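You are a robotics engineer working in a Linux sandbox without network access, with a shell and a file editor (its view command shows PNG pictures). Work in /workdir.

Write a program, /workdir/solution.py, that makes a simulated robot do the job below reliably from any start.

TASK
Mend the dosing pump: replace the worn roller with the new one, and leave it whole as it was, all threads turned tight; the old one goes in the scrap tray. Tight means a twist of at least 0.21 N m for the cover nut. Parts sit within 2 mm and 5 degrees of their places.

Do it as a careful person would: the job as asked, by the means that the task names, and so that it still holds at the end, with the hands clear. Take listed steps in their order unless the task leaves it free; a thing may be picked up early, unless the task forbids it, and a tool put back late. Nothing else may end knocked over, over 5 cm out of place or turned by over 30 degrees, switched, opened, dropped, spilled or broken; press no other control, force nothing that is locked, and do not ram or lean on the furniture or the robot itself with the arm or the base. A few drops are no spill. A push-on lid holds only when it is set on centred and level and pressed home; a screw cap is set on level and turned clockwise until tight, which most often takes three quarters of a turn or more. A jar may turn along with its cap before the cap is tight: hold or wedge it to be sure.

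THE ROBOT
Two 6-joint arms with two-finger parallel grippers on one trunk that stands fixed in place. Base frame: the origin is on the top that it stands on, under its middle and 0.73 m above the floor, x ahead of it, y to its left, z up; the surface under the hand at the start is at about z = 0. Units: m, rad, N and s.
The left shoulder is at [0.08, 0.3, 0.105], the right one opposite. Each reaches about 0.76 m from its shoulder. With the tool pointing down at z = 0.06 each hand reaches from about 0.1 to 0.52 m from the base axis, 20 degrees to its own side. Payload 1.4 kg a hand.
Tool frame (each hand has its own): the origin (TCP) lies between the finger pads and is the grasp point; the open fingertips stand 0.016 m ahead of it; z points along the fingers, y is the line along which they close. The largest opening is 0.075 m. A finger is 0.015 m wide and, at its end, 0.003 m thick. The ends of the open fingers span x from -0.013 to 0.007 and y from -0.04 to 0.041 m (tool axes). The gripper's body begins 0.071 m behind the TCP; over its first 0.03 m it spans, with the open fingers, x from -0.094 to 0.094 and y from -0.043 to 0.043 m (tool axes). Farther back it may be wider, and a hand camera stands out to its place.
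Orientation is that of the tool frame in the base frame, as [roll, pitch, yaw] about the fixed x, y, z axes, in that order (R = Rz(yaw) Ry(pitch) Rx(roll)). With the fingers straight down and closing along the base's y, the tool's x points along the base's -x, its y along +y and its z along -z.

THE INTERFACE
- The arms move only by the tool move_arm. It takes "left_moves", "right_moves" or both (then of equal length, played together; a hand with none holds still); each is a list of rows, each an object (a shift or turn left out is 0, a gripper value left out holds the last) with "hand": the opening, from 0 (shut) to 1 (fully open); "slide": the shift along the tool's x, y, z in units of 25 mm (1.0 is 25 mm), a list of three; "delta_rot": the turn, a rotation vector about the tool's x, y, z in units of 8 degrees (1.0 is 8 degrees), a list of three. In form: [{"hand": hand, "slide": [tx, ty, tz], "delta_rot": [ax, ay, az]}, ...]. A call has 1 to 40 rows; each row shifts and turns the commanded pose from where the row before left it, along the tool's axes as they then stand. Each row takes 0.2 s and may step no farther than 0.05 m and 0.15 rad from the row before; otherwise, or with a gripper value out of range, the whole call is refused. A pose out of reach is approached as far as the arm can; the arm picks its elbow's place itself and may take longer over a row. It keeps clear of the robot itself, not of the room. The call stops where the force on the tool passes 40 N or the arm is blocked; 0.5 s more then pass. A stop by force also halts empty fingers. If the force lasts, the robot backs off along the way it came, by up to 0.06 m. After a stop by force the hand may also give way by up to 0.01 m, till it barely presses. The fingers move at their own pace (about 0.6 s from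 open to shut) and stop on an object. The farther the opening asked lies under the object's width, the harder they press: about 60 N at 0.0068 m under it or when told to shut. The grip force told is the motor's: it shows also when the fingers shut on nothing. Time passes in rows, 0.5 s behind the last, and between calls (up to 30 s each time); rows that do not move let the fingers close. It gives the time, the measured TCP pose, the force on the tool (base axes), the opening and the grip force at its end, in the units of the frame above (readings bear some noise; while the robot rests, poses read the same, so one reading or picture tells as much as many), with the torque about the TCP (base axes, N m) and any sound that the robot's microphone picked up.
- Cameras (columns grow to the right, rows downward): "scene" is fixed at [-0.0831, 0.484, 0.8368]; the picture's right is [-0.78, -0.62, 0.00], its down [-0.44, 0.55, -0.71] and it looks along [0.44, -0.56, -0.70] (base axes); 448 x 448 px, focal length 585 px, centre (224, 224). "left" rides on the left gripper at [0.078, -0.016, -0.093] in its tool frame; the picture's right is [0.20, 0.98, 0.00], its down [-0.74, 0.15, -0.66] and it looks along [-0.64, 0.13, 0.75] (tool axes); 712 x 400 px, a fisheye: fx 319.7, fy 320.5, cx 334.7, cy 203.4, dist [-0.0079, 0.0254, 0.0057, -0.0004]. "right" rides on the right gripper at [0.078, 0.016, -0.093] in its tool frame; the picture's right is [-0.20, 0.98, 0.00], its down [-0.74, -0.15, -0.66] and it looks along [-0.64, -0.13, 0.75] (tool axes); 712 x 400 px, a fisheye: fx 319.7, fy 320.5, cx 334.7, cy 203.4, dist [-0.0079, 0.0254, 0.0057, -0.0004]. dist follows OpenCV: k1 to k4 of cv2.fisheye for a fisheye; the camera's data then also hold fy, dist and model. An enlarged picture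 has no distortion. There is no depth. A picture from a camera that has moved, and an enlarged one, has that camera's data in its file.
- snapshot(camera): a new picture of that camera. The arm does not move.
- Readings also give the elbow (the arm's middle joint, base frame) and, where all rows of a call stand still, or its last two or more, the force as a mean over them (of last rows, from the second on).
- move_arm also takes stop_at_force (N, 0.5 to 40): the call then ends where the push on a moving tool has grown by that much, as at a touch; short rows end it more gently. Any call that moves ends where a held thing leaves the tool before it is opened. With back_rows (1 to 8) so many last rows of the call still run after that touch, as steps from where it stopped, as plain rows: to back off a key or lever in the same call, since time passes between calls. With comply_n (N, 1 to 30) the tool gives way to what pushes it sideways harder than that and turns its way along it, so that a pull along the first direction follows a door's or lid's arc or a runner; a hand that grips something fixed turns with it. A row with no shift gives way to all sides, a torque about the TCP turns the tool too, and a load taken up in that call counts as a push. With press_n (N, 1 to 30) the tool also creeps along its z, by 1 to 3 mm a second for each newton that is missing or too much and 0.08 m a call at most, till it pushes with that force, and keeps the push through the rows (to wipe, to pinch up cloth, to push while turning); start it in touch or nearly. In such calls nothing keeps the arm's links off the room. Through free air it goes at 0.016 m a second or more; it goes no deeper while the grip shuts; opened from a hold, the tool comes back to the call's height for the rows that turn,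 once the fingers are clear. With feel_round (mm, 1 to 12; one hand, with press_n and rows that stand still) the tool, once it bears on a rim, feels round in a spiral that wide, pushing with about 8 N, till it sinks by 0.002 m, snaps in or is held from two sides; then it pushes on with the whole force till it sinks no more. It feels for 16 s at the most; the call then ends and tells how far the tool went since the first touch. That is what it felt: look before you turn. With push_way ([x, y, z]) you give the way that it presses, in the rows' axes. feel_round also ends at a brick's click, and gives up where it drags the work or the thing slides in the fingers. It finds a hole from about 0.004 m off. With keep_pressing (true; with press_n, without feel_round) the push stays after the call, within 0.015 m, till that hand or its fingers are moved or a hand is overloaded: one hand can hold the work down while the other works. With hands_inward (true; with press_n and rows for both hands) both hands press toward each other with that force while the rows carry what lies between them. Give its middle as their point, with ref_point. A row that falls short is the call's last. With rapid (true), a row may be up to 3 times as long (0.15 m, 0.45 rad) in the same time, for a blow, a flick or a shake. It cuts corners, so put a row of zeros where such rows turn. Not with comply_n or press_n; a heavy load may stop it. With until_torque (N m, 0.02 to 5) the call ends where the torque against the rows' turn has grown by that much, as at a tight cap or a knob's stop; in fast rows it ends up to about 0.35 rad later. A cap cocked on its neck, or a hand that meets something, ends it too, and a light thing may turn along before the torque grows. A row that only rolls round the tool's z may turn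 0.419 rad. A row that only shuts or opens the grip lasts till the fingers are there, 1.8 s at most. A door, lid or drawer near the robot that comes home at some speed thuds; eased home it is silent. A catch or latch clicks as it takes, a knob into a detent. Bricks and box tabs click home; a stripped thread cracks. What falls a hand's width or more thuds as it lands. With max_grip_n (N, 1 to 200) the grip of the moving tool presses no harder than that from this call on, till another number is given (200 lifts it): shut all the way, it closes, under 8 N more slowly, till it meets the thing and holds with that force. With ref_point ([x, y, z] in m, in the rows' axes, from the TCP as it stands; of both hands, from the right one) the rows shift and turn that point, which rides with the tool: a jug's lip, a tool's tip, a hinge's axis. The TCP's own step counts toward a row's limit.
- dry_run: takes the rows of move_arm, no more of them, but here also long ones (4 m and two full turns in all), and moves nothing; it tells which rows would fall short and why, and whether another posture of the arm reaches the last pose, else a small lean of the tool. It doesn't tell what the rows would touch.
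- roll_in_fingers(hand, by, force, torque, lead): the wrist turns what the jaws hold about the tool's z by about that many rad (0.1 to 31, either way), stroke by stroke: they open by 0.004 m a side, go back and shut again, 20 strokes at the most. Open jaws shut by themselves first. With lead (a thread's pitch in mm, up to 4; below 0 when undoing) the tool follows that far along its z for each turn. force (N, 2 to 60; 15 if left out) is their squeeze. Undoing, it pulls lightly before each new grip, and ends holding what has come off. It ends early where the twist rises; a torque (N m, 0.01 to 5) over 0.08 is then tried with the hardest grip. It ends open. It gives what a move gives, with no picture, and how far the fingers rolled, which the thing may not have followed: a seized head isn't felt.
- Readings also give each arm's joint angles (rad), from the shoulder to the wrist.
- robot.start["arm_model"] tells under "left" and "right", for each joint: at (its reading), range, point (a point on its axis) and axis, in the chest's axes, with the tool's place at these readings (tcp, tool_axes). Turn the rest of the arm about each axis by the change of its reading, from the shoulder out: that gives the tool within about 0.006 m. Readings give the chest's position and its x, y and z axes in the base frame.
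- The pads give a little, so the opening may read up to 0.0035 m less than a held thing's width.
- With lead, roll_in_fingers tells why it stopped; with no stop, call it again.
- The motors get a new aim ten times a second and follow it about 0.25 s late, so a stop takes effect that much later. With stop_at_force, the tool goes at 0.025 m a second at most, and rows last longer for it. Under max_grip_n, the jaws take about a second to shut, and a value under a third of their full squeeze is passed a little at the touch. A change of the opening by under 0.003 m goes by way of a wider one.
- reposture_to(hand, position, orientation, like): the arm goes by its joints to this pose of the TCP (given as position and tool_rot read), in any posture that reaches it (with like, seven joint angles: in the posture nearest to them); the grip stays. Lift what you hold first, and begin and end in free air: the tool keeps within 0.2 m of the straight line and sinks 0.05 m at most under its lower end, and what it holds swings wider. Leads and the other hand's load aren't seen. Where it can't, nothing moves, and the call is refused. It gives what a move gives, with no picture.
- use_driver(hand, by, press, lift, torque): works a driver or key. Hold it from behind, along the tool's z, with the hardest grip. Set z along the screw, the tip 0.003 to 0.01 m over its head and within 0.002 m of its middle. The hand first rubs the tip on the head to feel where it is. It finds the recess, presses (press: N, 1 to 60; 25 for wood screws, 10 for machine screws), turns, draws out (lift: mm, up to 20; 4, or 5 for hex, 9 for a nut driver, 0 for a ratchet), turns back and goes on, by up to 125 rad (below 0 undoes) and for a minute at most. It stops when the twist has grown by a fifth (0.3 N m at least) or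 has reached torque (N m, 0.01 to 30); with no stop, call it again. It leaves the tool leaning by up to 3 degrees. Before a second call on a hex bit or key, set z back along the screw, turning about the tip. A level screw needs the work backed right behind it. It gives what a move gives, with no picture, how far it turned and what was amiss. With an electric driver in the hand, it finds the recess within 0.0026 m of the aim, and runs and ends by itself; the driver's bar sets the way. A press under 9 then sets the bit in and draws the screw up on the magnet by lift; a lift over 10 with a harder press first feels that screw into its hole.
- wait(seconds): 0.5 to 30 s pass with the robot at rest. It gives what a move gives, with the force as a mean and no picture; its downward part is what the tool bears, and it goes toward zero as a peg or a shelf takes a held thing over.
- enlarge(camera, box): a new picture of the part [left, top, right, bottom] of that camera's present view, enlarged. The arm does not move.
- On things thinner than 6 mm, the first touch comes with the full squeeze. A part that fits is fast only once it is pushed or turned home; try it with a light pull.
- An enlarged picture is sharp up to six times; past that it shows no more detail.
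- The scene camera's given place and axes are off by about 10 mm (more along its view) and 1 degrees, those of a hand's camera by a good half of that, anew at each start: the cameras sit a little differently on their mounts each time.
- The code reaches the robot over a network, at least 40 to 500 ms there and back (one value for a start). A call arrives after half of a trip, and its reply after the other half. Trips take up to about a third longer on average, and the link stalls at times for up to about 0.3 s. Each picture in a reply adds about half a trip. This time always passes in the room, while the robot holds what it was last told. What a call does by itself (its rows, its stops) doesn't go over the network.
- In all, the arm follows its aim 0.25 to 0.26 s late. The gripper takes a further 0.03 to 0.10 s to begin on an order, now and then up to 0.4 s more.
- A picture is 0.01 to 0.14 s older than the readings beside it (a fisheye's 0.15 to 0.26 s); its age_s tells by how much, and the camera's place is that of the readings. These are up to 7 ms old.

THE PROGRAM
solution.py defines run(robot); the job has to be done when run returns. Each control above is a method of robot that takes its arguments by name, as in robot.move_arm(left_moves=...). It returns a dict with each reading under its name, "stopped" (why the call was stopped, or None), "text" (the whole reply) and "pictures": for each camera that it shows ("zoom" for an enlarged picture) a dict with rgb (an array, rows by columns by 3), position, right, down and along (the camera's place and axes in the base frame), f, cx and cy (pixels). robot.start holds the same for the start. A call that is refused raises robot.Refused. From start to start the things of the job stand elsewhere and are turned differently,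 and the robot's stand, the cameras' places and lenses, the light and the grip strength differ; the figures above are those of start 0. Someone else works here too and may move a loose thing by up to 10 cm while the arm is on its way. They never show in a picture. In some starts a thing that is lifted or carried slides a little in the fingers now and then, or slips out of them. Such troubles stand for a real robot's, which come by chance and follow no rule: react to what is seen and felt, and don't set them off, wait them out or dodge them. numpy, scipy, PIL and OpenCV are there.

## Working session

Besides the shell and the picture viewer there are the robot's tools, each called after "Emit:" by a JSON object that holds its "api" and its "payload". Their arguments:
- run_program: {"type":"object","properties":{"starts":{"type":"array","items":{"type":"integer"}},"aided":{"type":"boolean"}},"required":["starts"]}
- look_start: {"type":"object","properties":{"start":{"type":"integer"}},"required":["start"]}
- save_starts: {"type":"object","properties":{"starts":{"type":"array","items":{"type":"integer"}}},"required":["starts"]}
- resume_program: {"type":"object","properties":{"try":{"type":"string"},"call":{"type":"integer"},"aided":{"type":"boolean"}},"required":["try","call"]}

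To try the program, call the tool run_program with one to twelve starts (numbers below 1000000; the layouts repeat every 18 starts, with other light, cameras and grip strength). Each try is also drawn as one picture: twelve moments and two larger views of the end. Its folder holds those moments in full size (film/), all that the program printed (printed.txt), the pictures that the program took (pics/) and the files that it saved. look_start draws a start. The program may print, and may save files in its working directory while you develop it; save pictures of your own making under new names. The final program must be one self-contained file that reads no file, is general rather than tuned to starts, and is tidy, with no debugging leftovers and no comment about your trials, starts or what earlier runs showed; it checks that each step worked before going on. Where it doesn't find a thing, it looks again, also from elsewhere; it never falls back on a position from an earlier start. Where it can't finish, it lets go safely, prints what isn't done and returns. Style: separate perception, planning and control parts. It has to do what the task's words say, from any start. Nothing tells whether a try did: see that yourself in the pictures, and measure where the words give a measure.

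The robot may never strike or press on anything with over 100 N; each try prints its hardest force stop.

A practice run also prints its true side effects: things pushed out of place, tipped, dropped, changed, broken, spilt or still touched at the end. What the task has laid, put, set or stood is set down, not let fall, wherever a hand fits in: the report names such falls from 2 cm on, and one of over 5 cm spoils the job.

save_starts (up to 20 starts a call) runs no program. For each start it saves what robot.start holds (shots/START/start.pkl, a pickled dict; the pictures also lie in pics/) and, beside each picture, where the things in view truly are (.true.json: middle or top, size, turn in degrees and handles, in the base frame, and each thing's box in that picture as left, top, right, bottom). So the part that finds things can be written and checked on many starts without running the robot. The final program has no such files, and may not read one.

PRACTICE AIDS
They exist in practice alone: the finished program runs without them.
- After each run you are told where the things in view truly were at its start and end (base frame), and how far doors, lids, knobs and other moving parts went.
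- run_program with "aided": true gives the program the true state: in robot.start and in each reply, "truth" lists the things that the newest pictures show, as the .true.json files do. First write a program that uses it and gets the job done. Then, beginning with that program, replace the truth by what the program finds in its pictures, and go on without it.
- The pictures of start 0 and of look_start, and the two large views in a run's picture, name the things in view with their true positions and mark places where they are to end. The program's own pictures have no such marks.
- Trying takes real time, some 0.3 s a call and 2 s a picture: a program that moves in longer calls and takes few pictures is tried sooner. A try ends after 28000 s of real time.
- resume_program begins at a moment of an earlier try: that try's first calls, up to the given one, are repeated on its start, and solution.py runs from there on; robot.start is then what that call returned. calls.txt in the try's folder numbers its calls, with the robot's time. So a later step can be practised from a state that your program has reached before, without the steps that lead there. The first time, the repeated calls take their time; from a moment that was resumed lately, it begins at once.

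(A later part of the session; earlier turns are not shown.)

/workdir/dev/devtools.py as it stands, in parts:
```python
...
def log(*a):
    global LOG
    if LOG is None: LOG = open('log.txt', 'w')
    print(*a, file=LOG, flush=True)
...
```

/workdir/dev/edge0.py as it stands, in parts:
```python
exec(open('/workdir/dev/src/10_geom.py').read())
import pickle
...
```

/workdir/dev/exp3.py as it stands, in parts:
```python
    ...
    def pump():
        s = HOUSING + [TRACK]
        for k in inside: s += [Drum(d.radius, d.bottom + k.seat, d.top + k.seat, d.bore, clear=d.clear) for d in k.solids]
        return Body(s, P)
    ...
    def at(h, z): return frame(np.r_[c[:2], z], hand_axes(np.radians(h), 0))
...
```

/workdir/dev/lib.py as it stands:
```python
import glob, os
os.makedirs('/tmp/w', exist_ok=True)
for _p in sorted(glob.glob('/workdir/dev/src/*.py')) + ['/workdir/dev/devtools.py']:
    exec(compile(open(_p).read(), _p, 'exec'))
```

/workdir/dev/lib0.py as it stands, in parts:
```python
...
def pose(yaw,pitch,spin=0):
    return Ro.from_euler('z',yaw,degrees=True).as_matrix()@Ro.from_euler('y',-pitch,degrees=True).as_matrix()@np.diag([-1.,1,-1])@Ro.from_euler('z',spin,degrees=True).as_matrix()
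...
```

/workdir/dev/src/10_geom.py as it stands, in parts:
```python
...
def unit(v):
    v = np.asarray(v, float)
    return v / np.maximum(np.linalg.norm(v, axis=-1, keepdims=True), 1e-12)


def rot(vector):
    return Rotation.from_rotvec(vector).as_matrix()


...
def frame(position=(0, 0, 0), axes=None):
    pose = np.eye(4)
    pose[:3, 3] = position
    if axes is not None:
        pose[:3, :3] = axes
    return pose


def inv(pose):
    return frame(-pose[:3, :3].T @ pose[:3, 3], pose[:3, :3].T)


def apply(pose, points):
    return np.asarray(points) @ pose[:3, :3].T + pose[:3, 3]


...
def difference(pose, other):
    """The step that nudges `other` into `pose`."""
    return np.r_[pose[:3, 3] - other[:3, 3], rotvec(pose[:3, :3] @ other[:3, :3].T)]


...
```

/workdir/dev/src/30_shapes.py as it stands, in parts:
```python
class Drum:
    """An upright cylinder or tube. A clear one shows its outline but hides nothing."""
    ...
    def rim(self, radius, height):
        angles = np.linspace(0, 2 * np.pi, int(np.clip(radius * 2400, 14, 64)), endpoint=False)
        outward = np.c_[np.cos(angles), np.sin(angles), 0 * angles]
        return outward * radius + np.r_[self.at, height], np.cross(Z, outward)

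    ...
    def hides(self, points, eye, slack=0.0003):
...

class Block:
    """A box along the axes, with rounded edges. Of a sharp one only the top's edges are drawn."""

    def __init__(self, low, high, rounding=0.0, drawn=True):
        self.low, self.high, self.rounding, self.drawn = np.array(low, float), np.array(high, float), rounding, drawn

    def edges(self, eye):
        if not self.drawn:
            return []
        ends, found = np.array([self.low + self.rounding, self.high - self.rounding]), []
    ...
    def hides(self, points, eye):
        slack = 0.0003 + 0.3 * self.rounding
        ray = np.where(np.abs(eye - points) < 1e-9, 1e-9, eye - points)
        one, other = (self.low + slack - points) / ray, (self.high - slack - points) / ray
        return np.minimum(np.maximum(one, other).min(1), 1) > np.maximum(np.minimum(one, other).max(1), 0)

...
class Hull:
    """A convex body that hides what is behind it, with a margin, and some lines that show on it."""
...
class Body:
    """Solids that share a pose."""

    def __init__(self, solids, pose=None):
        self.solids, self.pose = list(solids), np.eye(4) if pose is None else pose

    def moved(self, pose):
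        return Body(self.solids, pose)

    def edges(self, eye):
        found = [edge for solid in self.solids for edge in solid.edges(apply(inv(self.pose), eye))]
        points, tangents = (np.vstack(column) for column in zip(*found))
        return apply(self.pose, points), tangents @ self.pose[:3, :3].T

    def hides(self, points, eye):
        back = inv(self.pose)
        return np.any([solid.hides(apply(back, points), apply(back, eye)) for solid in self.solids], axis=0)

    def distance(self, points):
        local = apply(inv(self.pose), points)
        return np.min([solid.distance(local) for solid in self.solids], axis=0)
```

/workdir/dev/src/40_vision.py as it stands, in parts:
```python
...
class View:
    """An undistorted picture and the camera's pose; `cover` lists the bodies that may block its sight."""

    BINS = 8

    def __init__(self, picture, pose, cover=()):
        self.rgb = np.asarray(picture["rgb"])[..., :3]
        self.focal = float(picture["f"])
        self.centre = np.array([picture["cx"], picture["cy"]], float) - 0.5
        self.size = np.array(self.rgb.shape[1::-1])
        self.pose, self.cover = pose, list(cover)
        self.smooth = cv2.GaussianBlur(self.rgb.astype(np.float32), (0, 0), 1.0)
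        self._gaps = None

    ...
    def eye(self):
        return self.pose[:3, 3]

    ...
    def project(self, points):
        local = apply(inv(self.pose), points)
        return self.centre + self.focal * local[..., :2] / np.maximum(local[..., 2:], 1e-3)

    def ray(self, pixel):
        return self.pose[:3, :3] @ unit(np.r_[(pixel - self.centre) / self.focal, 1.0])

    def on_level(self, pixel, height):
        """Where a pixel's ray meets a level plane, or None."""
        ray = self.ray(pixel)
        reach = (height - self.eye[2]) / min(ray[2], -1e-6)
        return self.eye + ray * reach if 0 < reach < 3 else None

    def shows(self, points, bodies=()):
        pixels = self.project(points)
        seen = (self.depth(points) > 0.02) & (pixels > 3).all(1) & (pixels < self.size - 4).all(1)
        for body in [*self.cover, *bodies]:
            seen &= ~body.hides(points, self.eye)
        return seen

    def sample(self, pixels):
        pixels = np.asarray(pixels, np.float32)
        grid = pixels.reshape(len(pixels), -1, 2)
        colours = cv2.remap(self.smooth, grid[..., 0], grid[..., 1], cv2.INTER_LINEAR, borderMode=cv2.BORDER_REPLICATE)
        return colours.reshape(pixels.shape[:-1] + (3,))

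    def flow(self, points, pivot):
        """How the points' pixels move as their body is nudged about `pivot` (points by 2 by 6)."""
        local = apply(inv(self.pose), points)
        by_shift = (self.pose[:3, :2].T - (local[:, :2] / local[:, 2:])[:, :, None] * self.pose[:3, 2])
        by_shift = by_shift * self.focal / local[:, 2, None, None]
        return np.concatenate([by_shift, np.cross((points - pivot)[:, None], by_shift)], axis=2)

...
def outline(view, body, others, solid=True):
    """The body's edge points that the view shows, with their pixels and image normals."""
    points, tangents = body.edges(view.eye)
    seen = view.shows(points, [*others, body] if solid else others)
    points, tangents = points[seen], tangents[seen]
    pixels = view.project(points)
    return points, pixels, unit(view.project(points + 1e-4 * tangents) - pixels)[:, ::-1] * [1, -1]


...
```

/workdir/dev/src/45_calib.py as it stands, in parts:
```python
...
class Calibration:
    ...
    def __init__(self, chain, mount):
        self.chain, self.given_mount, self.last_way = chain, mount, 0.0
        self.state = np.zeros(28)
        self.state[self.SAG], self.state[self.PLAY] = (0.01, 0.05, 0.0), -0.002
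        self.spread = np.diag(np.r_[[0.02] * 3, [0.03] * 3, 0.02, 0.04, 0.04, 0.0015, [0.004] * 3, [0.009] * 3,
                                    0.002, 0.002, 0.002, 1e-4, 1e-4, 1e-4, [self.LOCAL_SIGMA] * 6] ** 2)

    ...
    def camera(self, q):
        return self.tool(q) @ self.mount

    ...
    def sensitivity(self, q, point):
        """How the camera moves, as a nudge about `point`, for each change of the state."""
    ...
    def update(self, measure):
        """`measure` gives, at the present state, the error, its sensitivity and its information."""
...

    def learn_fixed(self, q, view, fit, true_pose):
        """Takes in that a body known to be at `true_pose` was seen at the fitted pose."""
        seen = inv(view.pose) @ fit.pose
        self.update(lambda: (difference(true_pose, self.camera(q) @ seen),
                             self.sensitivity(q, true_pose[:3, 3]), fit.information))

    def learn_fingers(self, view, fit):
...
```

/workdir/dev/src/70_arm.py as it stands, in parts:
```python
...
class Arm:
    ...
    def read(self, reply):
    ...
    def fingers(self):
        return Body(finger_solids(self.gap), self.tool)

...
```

View /workdir/dev/a.png

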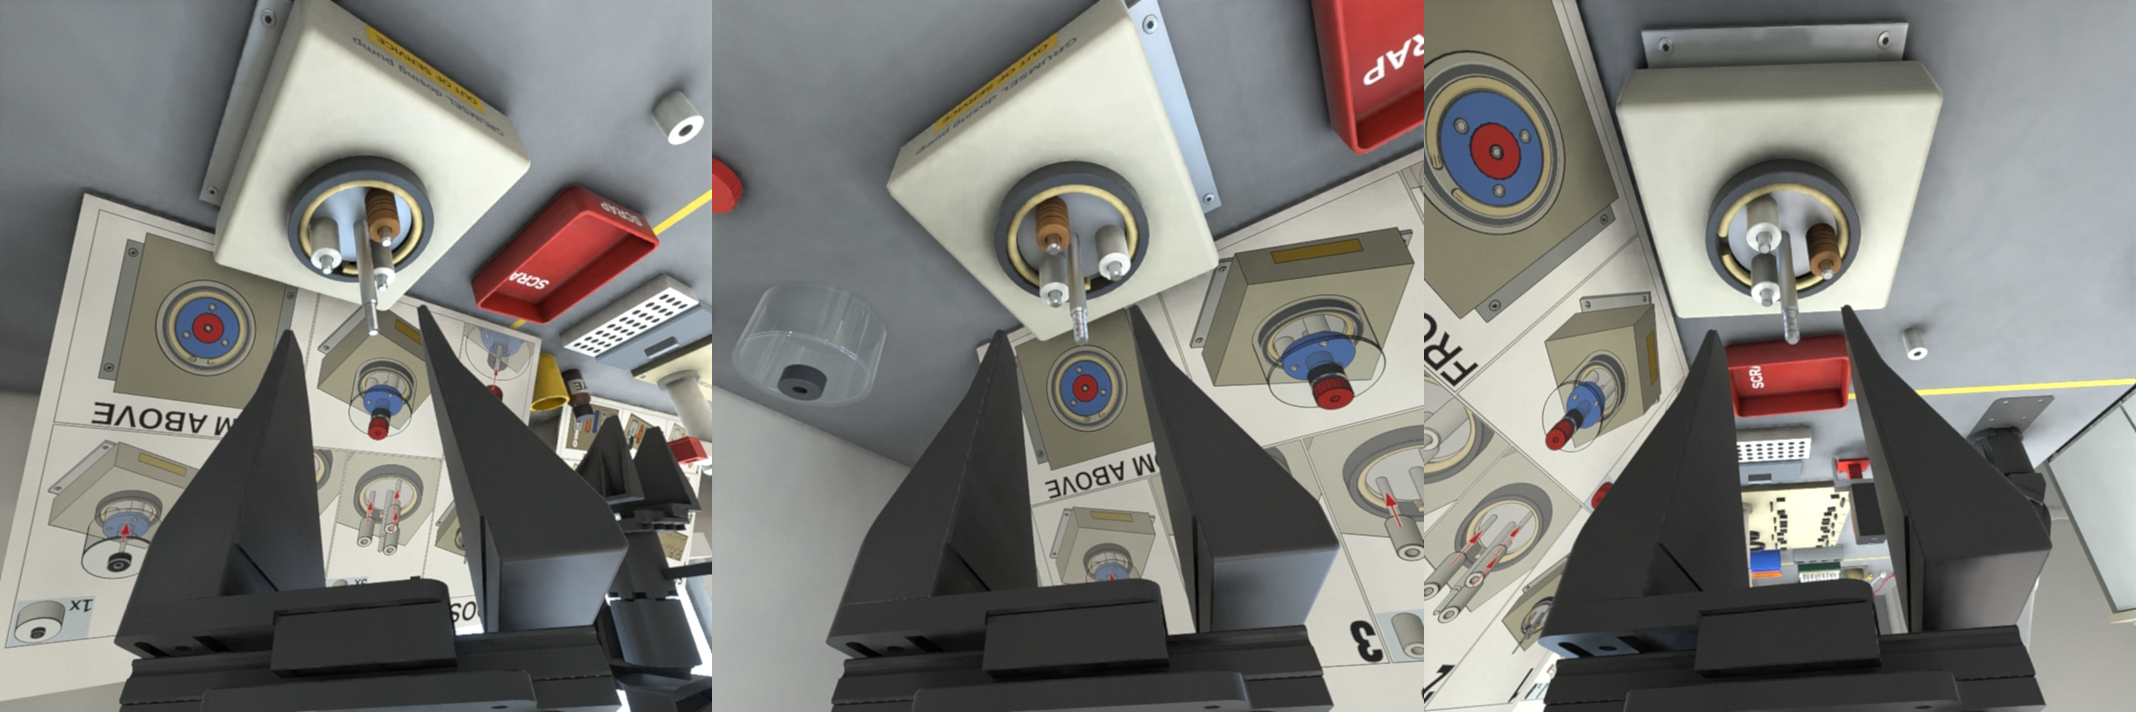

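View /workdir/runs/010_start9/film.png

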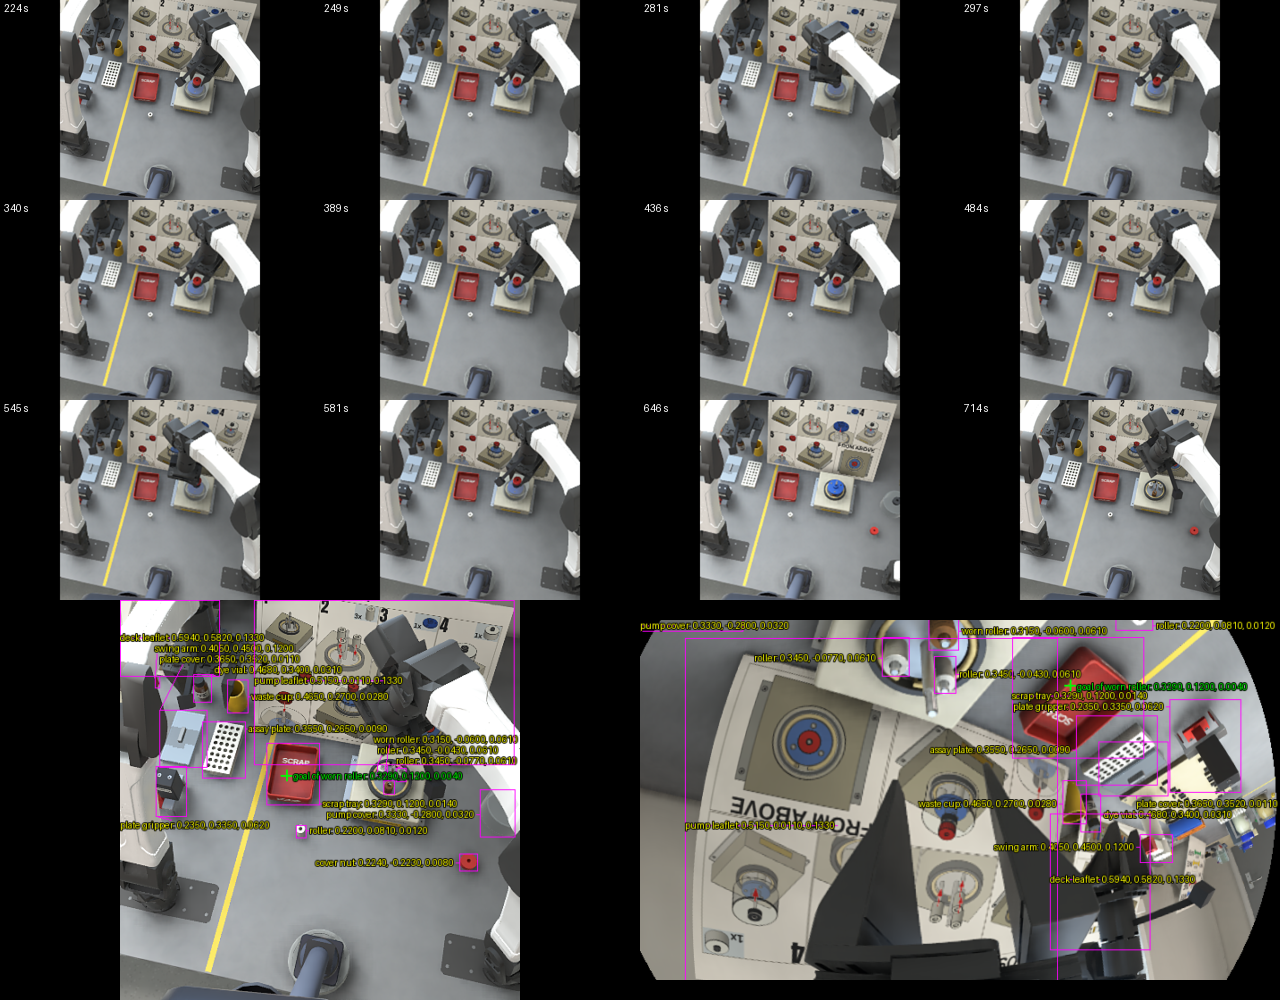

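```bash
cd /workdir; mkdir -p dev/old && cp -r dev/src dev/old/src1 && python3 - <<'EOF'
import re
p='/workdir/dev/src/30_shapes.py'
s=open(p).read()
s=s.replace('''class Block:
''','''class Ring(Drum):
    """A level circle that shows on a face."""

    def __init__(self, radius, height, at=(0.0, 0.0)):
        super().__init__(radius, height, height, at=at, clear=True)

    def edges(self, eye):
        return [self.rim(self.radius, self.top)]


class Block:
''')
s=s.replace('''    """Solids that share a pose."""''','''    """Solids, or further bodies, that share a pose."""''')
s=s.replace('''        found = [edge for solid in self.solids for edge in solid.edges(apply(inv(self.pose), eye))]
        points, tangents = (np.vstack(column) for column in zip(*found))
        return apply(self.pose, points), tangents @ self.pose[:3, :3].T
''','''        eye = apply(inv(self.pose), eye)
        return [(apply(self.pose, points), tangents @ self.pose[:3, :3].T)
                for solid in self.solids for points, tangents in solid.edges(eye)]
''')
s=s.replace('''        back = inv(self.pose)
        return np.any([solid.hides(apply(back, points), apply(back, eye)) for solid in self.solids], axis=0)
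''','''        points, eye = apply(inv(self.pose), points), apply(inv(self.pose), eye)
        return np.any([solid.hides(points, eye) for solid in self.solids], axis=0)
''')
open(p,'w').write(s)

p='/workdir/dev/src/10_geom.py'
s=open(p).read()
s+='''

def raised(pose, height):
    return frame(pose[:3, 3] + height * Z, pose[:3, :3])


def level(position, yaw=0.0):
    return frame(position, rot(Z * yaw))


def yaw_of(pose):
    """The turn about the vertical, read from the y axis, so that it also gives a pitched hand's heading."""
    return np.arctan2(-pose[0, 1], pose[1, 1])


def tilt_of(pose):
    return np.arccos(np.clip(pose[2, 2], -1, 1))


def apart(pose, other):
    return np.linalg.norm(pose[:2, 3] - other[:2, 3])
'''
open(p,'w').write(s)

p='/workdir/dev/src/40_vision.py'
s=open(p).read()
s=s.replace('''    """An undistorted picture and the camera's pose; `cover` lists the bodies that may block its sight."""''',
'''    """An undistorted picture, the camera's pose, and the bodies that ride with the camera, in its frame."""''')
s=s.replace("def __init__(self, picture, pose, cover=()):","def __init__(self, picture, pose, joints, riders):")
s=s.replace("self.pose, self.cover = pose, list(cover)","self.pose, self.joints, self.riders = pose, joints, list(riders)")
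s=s.replace('''        for body in [*self.cover, *bodies]:
            seen &= ~body.hides(points, self.eye)
        return seen
''','''        for body in [Body(self.riders, self.pose), *bodies]:
            seen[seen] &= ~body.hides(points[seen], self.eye)
        return seen
''')
s=s.replace('''    points, tangents = body.edges(view.eye)
''','''    points, tangents = (np.vstack(column) for column in zip(*body.edges(view.eye)))
''')
s=s.replace('''    def flow(self, points, pivot):''','''    def tone(self, points, tint):
        """The colour at the points, as a weighted sum of the logarithms of red, green and blue."""
        return np.log(self.sample(self.project(points)) + 6) @ np.array(tint, np.float32)

    def flow(self, points, pivot):''')
s=s.replace('''    def on_level(self, pixel, height):
        """Where a pixel's ray meets a level plane, or None."""
        ray = self.ray(pixel)
        reach = (height - self.eye[2]) / min(ray[2], -1e-6)
        return self.eye + ray * reach if 0 < reach < 3 else None

''','')
s=s.replace('''    def ray(self, pixel):
        return self.pose[:3, :3] @ unit(np.r_[(pixel - self.centre) / self.focal, 1.0])

''','')
open(p,'w').write(s)

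p='/workdir/dev/src/45_calib.py'
s=open(p).read()
s=s.replace("0.002, 0.002, 0.002, 1e-4, 1e-4, 1e-4, [self.LOCAL_SIGMA] * 6]","0.02, 0.02, 0.002, 1e-4, 1e-4, 0.05, [self.LOCAL_SIGMA] * 6]")
s=s.replace('''    def learn_fixed(self, q, view, fit, true_pose):
        """Takes in that a body known to be at `true_pose` was seen at the fitted pose."""
        seen = inv(view.pose) @ fit.pose
        self.update(lambda: (difference(true_pose, self.camera(q) @ seen),
                             self.sensitivity(q, true_pose[:3, 3]), fit.information))
''','''    def learn_fixed(self, view, fit, true_pose):
        """Takes in that a body known to be at `true_pose` was seen at the fitted pose."""
        seen = inv(view.pose) @ fit.pose
        self.update(lambda: (difference(true_pose, self.camera(view.joints) @ seen),
                             self.sensitivity(view.joints, true_pose[:3, 3]), fit.information))
        view.pose = self.camera(view.joints)
''')
open(p,'w').write(s)
EOF
cat > dev/src/35_models.py <<'EOF'


# ======================================================================================
# Models of the things (m). A thing's origin is the middle of its underside.
# ======================================================================================

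HOUSING_TOP, PIN_TOP, SHAFT_TOP, THREAD_LEAD = 0.045, 0.081, 0.121, 0.001
HOUSING = [Block((-0.07, -0.065, 0.003), (0.07, 0.065, HOUSING_TOP), 0.005),
           Block((-0.06, -0.078, 0), (0.06, 0.078, 0.003))]
HEAD = [Drum(0.0398, HOUSING_TOP, 0.057, bore=0.035), Drum(0.0345, HOUSING_TOP, 0.055, bore=0.029, drawn=False),
        Drum(0.004, 0.049, 0.1042), Drum(0.0028, 0.105, 0.1204), Ring(0.002, SHAFT_TOP)]
PIN_PLACES = [0.02 * np.array([np.cos(angle), np.sin(angle)]) for angle in np.radians([0, 120, 240])]
PINS = [solid for at in PIN_PLACES for solid in (Drum(0.003, 0.049, 0.0801, at=at), Ring(0.002, PIN_TOP, at))]

RED, BLUE, BROWN, WHITE, DARK = (1, -0.5, -0.5), (-1, 0, 1), (0, 1, -1), (0, 0.5, 0.5), (-0.34, -0.33, -0.33)


@dataclass
class Kind:
    """What is known of one kind of thing."""

    name: str
    solids: list
    patch: tuple            # height and radius of the coloured patch that it is found by
    tint: tuple             # the patch's colour
    contrast: float         # how far the patch stands out in that colour, at the least
    period: float = 0.0     # the turn after which it looks the same; 0 for a round thing
    width: float = 0.0      # between the fingers
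    grip: float = 0.0       # height of the fingertips over its underside
    pitches: tuple = ()     # of the hand that grips it (degrees), the best first
    seat: float = 0.0       # height of its underside in the pump
    post: float = 0.0       # top of the post that it sits on
    ledges: tuple = ()      # heights of its underside at which it can catch on the way down the post

    @property
    def height(self):
        return max(solid.top for solid in self.solids)

    @property
    def radius(self):
        return max(solid.radius for solid in self.solids)


NUT = Kind("cover nut", [Drum(0.0137, 0, 0.016, bore=0.0032)], (0.016, 0.014), RED, 0.5,
           width=0.028, grip=0.003, pitches=(0, 10, 20), seat=0.109, post=SHAFT_TOP, ledges=(SHAFT_TOP,))
COVER = Kind("cover", [Drum(0.0442, 0, 0.051, clear=True), Drum(0.0138, 0.052, 0.064, bore=0.0046)],
             (0.062, 0.014), DARK, 0.25, width=0.028, grip=0.054, pitches=(20, 25, 30),
             seat=HOUSING_TOP, post=SHAFT_TOP, ledges=(0.072, 0.057))
DISC = Kind("rotor disc", [Drum(0.0279, 0, 0.006), Drum(0.01, 0.006, 0.0178, bore=0.0048),
                           *(Ring(0.0035, 0.006, at) for at in PIN_PLACES)],
            (0.006, 0.028), BLUE, 0.45, period=2 * np.pi / 3, width=0.02, grip=0.008, pitches=(15, 20, 25, 30),
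            seat=0.073, post=SHAFT_TOP, ledges=(SHAFT_TOP, 0.105, PIN_TOP))
ROLLER = Kind("new roller", [Drum(0.008, 0, 0.024, bore=0.0038)], (0.024, 0.008), WHITE, 0.12,
              width=0.016, grip=0.011, pitches=(10, 0, 20, 30), seat=0.049, post=PIN_TOP, ledges=(PIN_TOP,))
WORN_ROLLER = replace(ROLLER, name="worn roller", tint=BROWN, contrast=0.25, pitches=(20, 10, 30))

TRAY_HALF, TRAY_FLOOR, TRAY_RIM = np.array([0.0425, 0.055]), 0.004, 0.028
TRAY = Kind("scrap tray",
            [Block((*-TRAY_HALF, -0.001), (*TRAY_HALF, 0)),
             *(Block((*low, 0), (*high, TRAY_RIM))
               for wall in ((0.003, 0.11), (0.085, 0.003))
               for low, high in ((-TRAY_HALF, -TRAY_HALF + wall), (TRAY_HALF - wall, TRAY_HALF)))],
            (0.016, 0.055), RED, 0.5, period=np.pi)

PAD = np.array([0.001, 0, 0.009])
FINGER_NEAR, FINGER_TIP, FINGER_FAR = 0.00665, 0.0157, -0.0037
FINGER_SECTIONS = np.array([(FINGER_TIP, FINGER_FAR, 0.0028), (-0.0122, -0.028, 0.0076),
                            (-0.05, -0.055, 0.024), (-0.071, -0.07, 0.026)])
PALM = [Block((-0.094, -0.085, -0.13), (0.014, 0.085, -0.058), drawn=False),
        Block((0.014, -0.043, -0.13), (0.105, 0.043, -0.071), drawn=False)]


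def finger_section(z, gap):
    """The corners of a cut through the finger on the tool's +y side."""
    far, thickness = (np.interp(-z, -FINGER_SECTIONS[:, 0], FINGER_SECTIONS[:, k]) for k in (1, 2))
    return np.array([(x, gap / 2 + y, z) for x in (FINGER_NEAR, far) for y in (0, thickness)])


def finger_solids(gap):
    """The hand in the tool's frame, with the edges that its camera sees of the open fingers."""
    solids = PALM[:1]
    back = np.array([(6.65, 3.0, 13.5), (6.65, 7.6, -12.2), (6.65, 13.8, -27)]) / 1000 + Y * gap / 2
    face = np.array([(6.65, 0, 14.9), (-3.7, 0, 14.9), (-4.7, 0, 14.5), (-11.3, 0, 7.5), (-20.25, 0, -3.3)]) / 1000
    face = face + Y * gap / 2
    for mirror in ([1, 1, 1], [1, -1, 1]):
        cuts = [finger_section(z, gap) * mirror for z in FINGER_SECTIONS[:, 0]]
        lines = [line * mirror for line in (back[:2], back[1:], face[:2], face[2:4], face[3:])]
        solids += [Hull(np.vstack(cuts[:2]), lines), Hull(np.vstack(cuts[1:]))]
    return solids


def hand_points(gap):
    """Points on the hand's surface, in the tool's frame."""
    finger = []
    for z in FINGER_TIP - np.array([0, 4, 8, 13, 19, 28, 38, 50, 65]) / 1000:
        corners = finger_section(z, gap)
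        finger += [np.linspace(corners[k], corners[k + 2], 5) for k in (0, 1)]
    palm = [np.stack(np.meshgrid(*np.linspace(block.low[:2], block.high[:2], 8).T, [block.low[2], block.high[2]]), -1)
            for block in PALM]
    return np.vstack([*finger, np.vstack(finger) * [1, -1, 1], *(points.reshape(-1, 3) for points in palm)])


class Thing:
    """One loose thing. Its pose is None while it is held, or not known."""

    def __init__(self, kind):
        self.kind, self.pose, self.seat, self.seated = kind, None, None, False

    @property
    def body(self):
        return Body(self.kind.solids, self.pose)


class Bench:
    """What is believed to be where."""

    def __init__(self):
        self.nut, self.cover, self.disc, self.worn, self.roller, self.tray = self.things = [
            Thing(kind) for kind in (NUT, COVER, DISC, WORN_ROLLER, ROLLER, TRAY)]
        self.pump, self.rotor = None, None
        self.load, self.hold = None, None

    def seat(self, thing, at=(0.0, 0.0), yaw=0.0):
        """Notes a thing as sitting in the pump."""
        thing.pose = thing.seat = self.pump @ level((*at, thing.kind.seat), yaw)
        thing.seated = True

    def pump_body(self, without=None):
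        solids = HOUSING + HEAD + ([] if self.rotor is None else [Body(PINS, level((0, 0, 0), self.rotor))])
        solids += [Body(thing.kind.solids if self.rotor is not None else round_solids(thing.kind),
                        inv(self.pump) @ thing.pose) for thing in self.things if thing.seated and thing is not without]
        return Body(solids, self.pump)

    def loose_bodies(self, without=None):
        return [thing.body for thing in self.things if thing.pose is not None and not thing.seated and thing is not without]

    def bodies(self, without=None):
        return ([] if self.pump is None else [self.pump_body(without)]) + self.loose_bodies(without)


def round_solids(kind):
    """The solids that look the same however the thing is turned."""
    return [solid for solid in kind.solids if not solid.at.any()]
EOF
sed -i '1s/^/from dataclasses import dataclass, replace\n\n/' dev/src/10_geom.py; head -12 dev/src/10_geom.py
```

```text
from dataclasses import dataclass, replace

import cv2
import numpy as np
from scipy import ndimage
from scipy.optimize import least_squares
from scipy.spatial import ConvexHull
from scipy.spatial.transform import Rotation

# ======================================================================================
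# Geometry
# ======================================================================================
```

```bash
cd /workdir; ls -la dev/src; python3 -c "
exec(open('/workdir/dev/lib.py').read())
print(len(hand_points(.03)), len(finger_solids(.03)), DISC.height, COVER.radius)"; sed -n 1,60p dev/src/40_vision.py
```

```text
total 60
drwxr-xr-x 2 agent agent 4096 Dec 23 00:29 .
drwxr-xr-x 4 agent agent 4096 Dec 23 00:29 ..
-rw-r--r-- 1 agent agent 1973 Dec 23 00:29 10_geom.py
-rw-r--r-- 1 agent agent 2035 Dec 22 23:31 20_chain.py
-rw-r--r-- 1 agent agent 6834 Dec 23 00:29 30_shapes.py
-rw-r--r-- 1 agent agent 7271 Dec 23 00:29 35_models.py
-rw-r--r-- 1 agent agent 8927 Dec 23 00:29 40_vision.py
-rw-r--r-- 1 agent agent 5074 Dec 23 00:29 45_calib.py
-rw-r--r-- 1 agent agent 6047 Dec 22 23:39 70_arm.py
436 5 0.0178 0.0442


# ======================================================================================
# Perception
# ======================================================================================


class View:
    """An undistorted picture, the camera's pose, and the bodies that ride with the camera, in its frame."""

    BINS = 8

    def __init__(self, picture, pose, joints, riders):
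        self.rgb = np.asarray(picture["rgb"])[..., :3]
        self.focal = float(picture["f"])
        self.centre = np.array([picture["cx"], picture["cy"]], float) - 0.5
        self.size = np.array(self.rgb.shape[1::-1])
        self.pose, self.joints, self.riders = pose, joints, list(riders)
        self.smooth = cv2.GaussianBlur(self.rgb.astype(np.float32), (0, 0), 1.0)
        self._gaps = None

    @property
    def eye(self):
        return self.pose[:3, 3]

    def depth(self, points):
        return (np.asarray(points) - self.eye) @ self.pose[:3, 2]

    def project(self, points):
        local = apply(inv(self.pose), points)
        return self.centre + self.focal * local[..., :2] / np.maximum(local[..., 2:], 1e-3)

    def shows(self, points, bodies=()):
        pixels = self.project(points)
        seen = (self.depth(points) > 0.02) & (pixels > 3).all(1) & (pixels < self.size - 4).all(1)
        for body in [Body(self.riders, self.pose), *bodies]:
            seen[seen] &= ~body.hides(points[seen], self.eye)
        return seen

    def sample(self, pixels):
        pixels = np.asarray(pixels, np.float32)
        grid = pixels.reshape(len(pixels), -1, 2)
        colours = cv2.remap(self.smooth, grid[..., 0], grid[..., 1], cv2.INTER_LINEAR, borderMode=cv2.BORDER_REPLICATE)
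        return colours.reshape(pixels.shape[:-1] + (3,))

    def tone(self, points, tint):
        """The colour at the points, as a weighted sum of the logarithms of red, green and blue."""
        return np.log(self.sample(self.project(points)) + 6) @ np.array(tint, np.float32)

    def flow(self, points, pivot):
        """How the points' pixels move as their body is nudged about `pivot` (points by 2 by 6)."""
        local = apply(inv(self.pose), points)
        by_shift = (self.pose[:3, :2].T - (local[:, :2] / local[:, 2:])[:, :, None] * self.pose[:3, 2])
        by_shift = by_shift * self.focal / local[:, 2, None, None]
        return np.concatenate([by_shift, np.cross((points - pivot)[:, None], by_shift)], axis=2)

    def edge_gaps(self):
        """For each direction, every pixel's distance to the nearest edge with that normal."""
        if self._gaps is None:
            dx, dy = (cv2.Sobel(self.smooth, cv2.CV_32F, *order, scale=4) for order in ((1, 0), (0, 1)))
```

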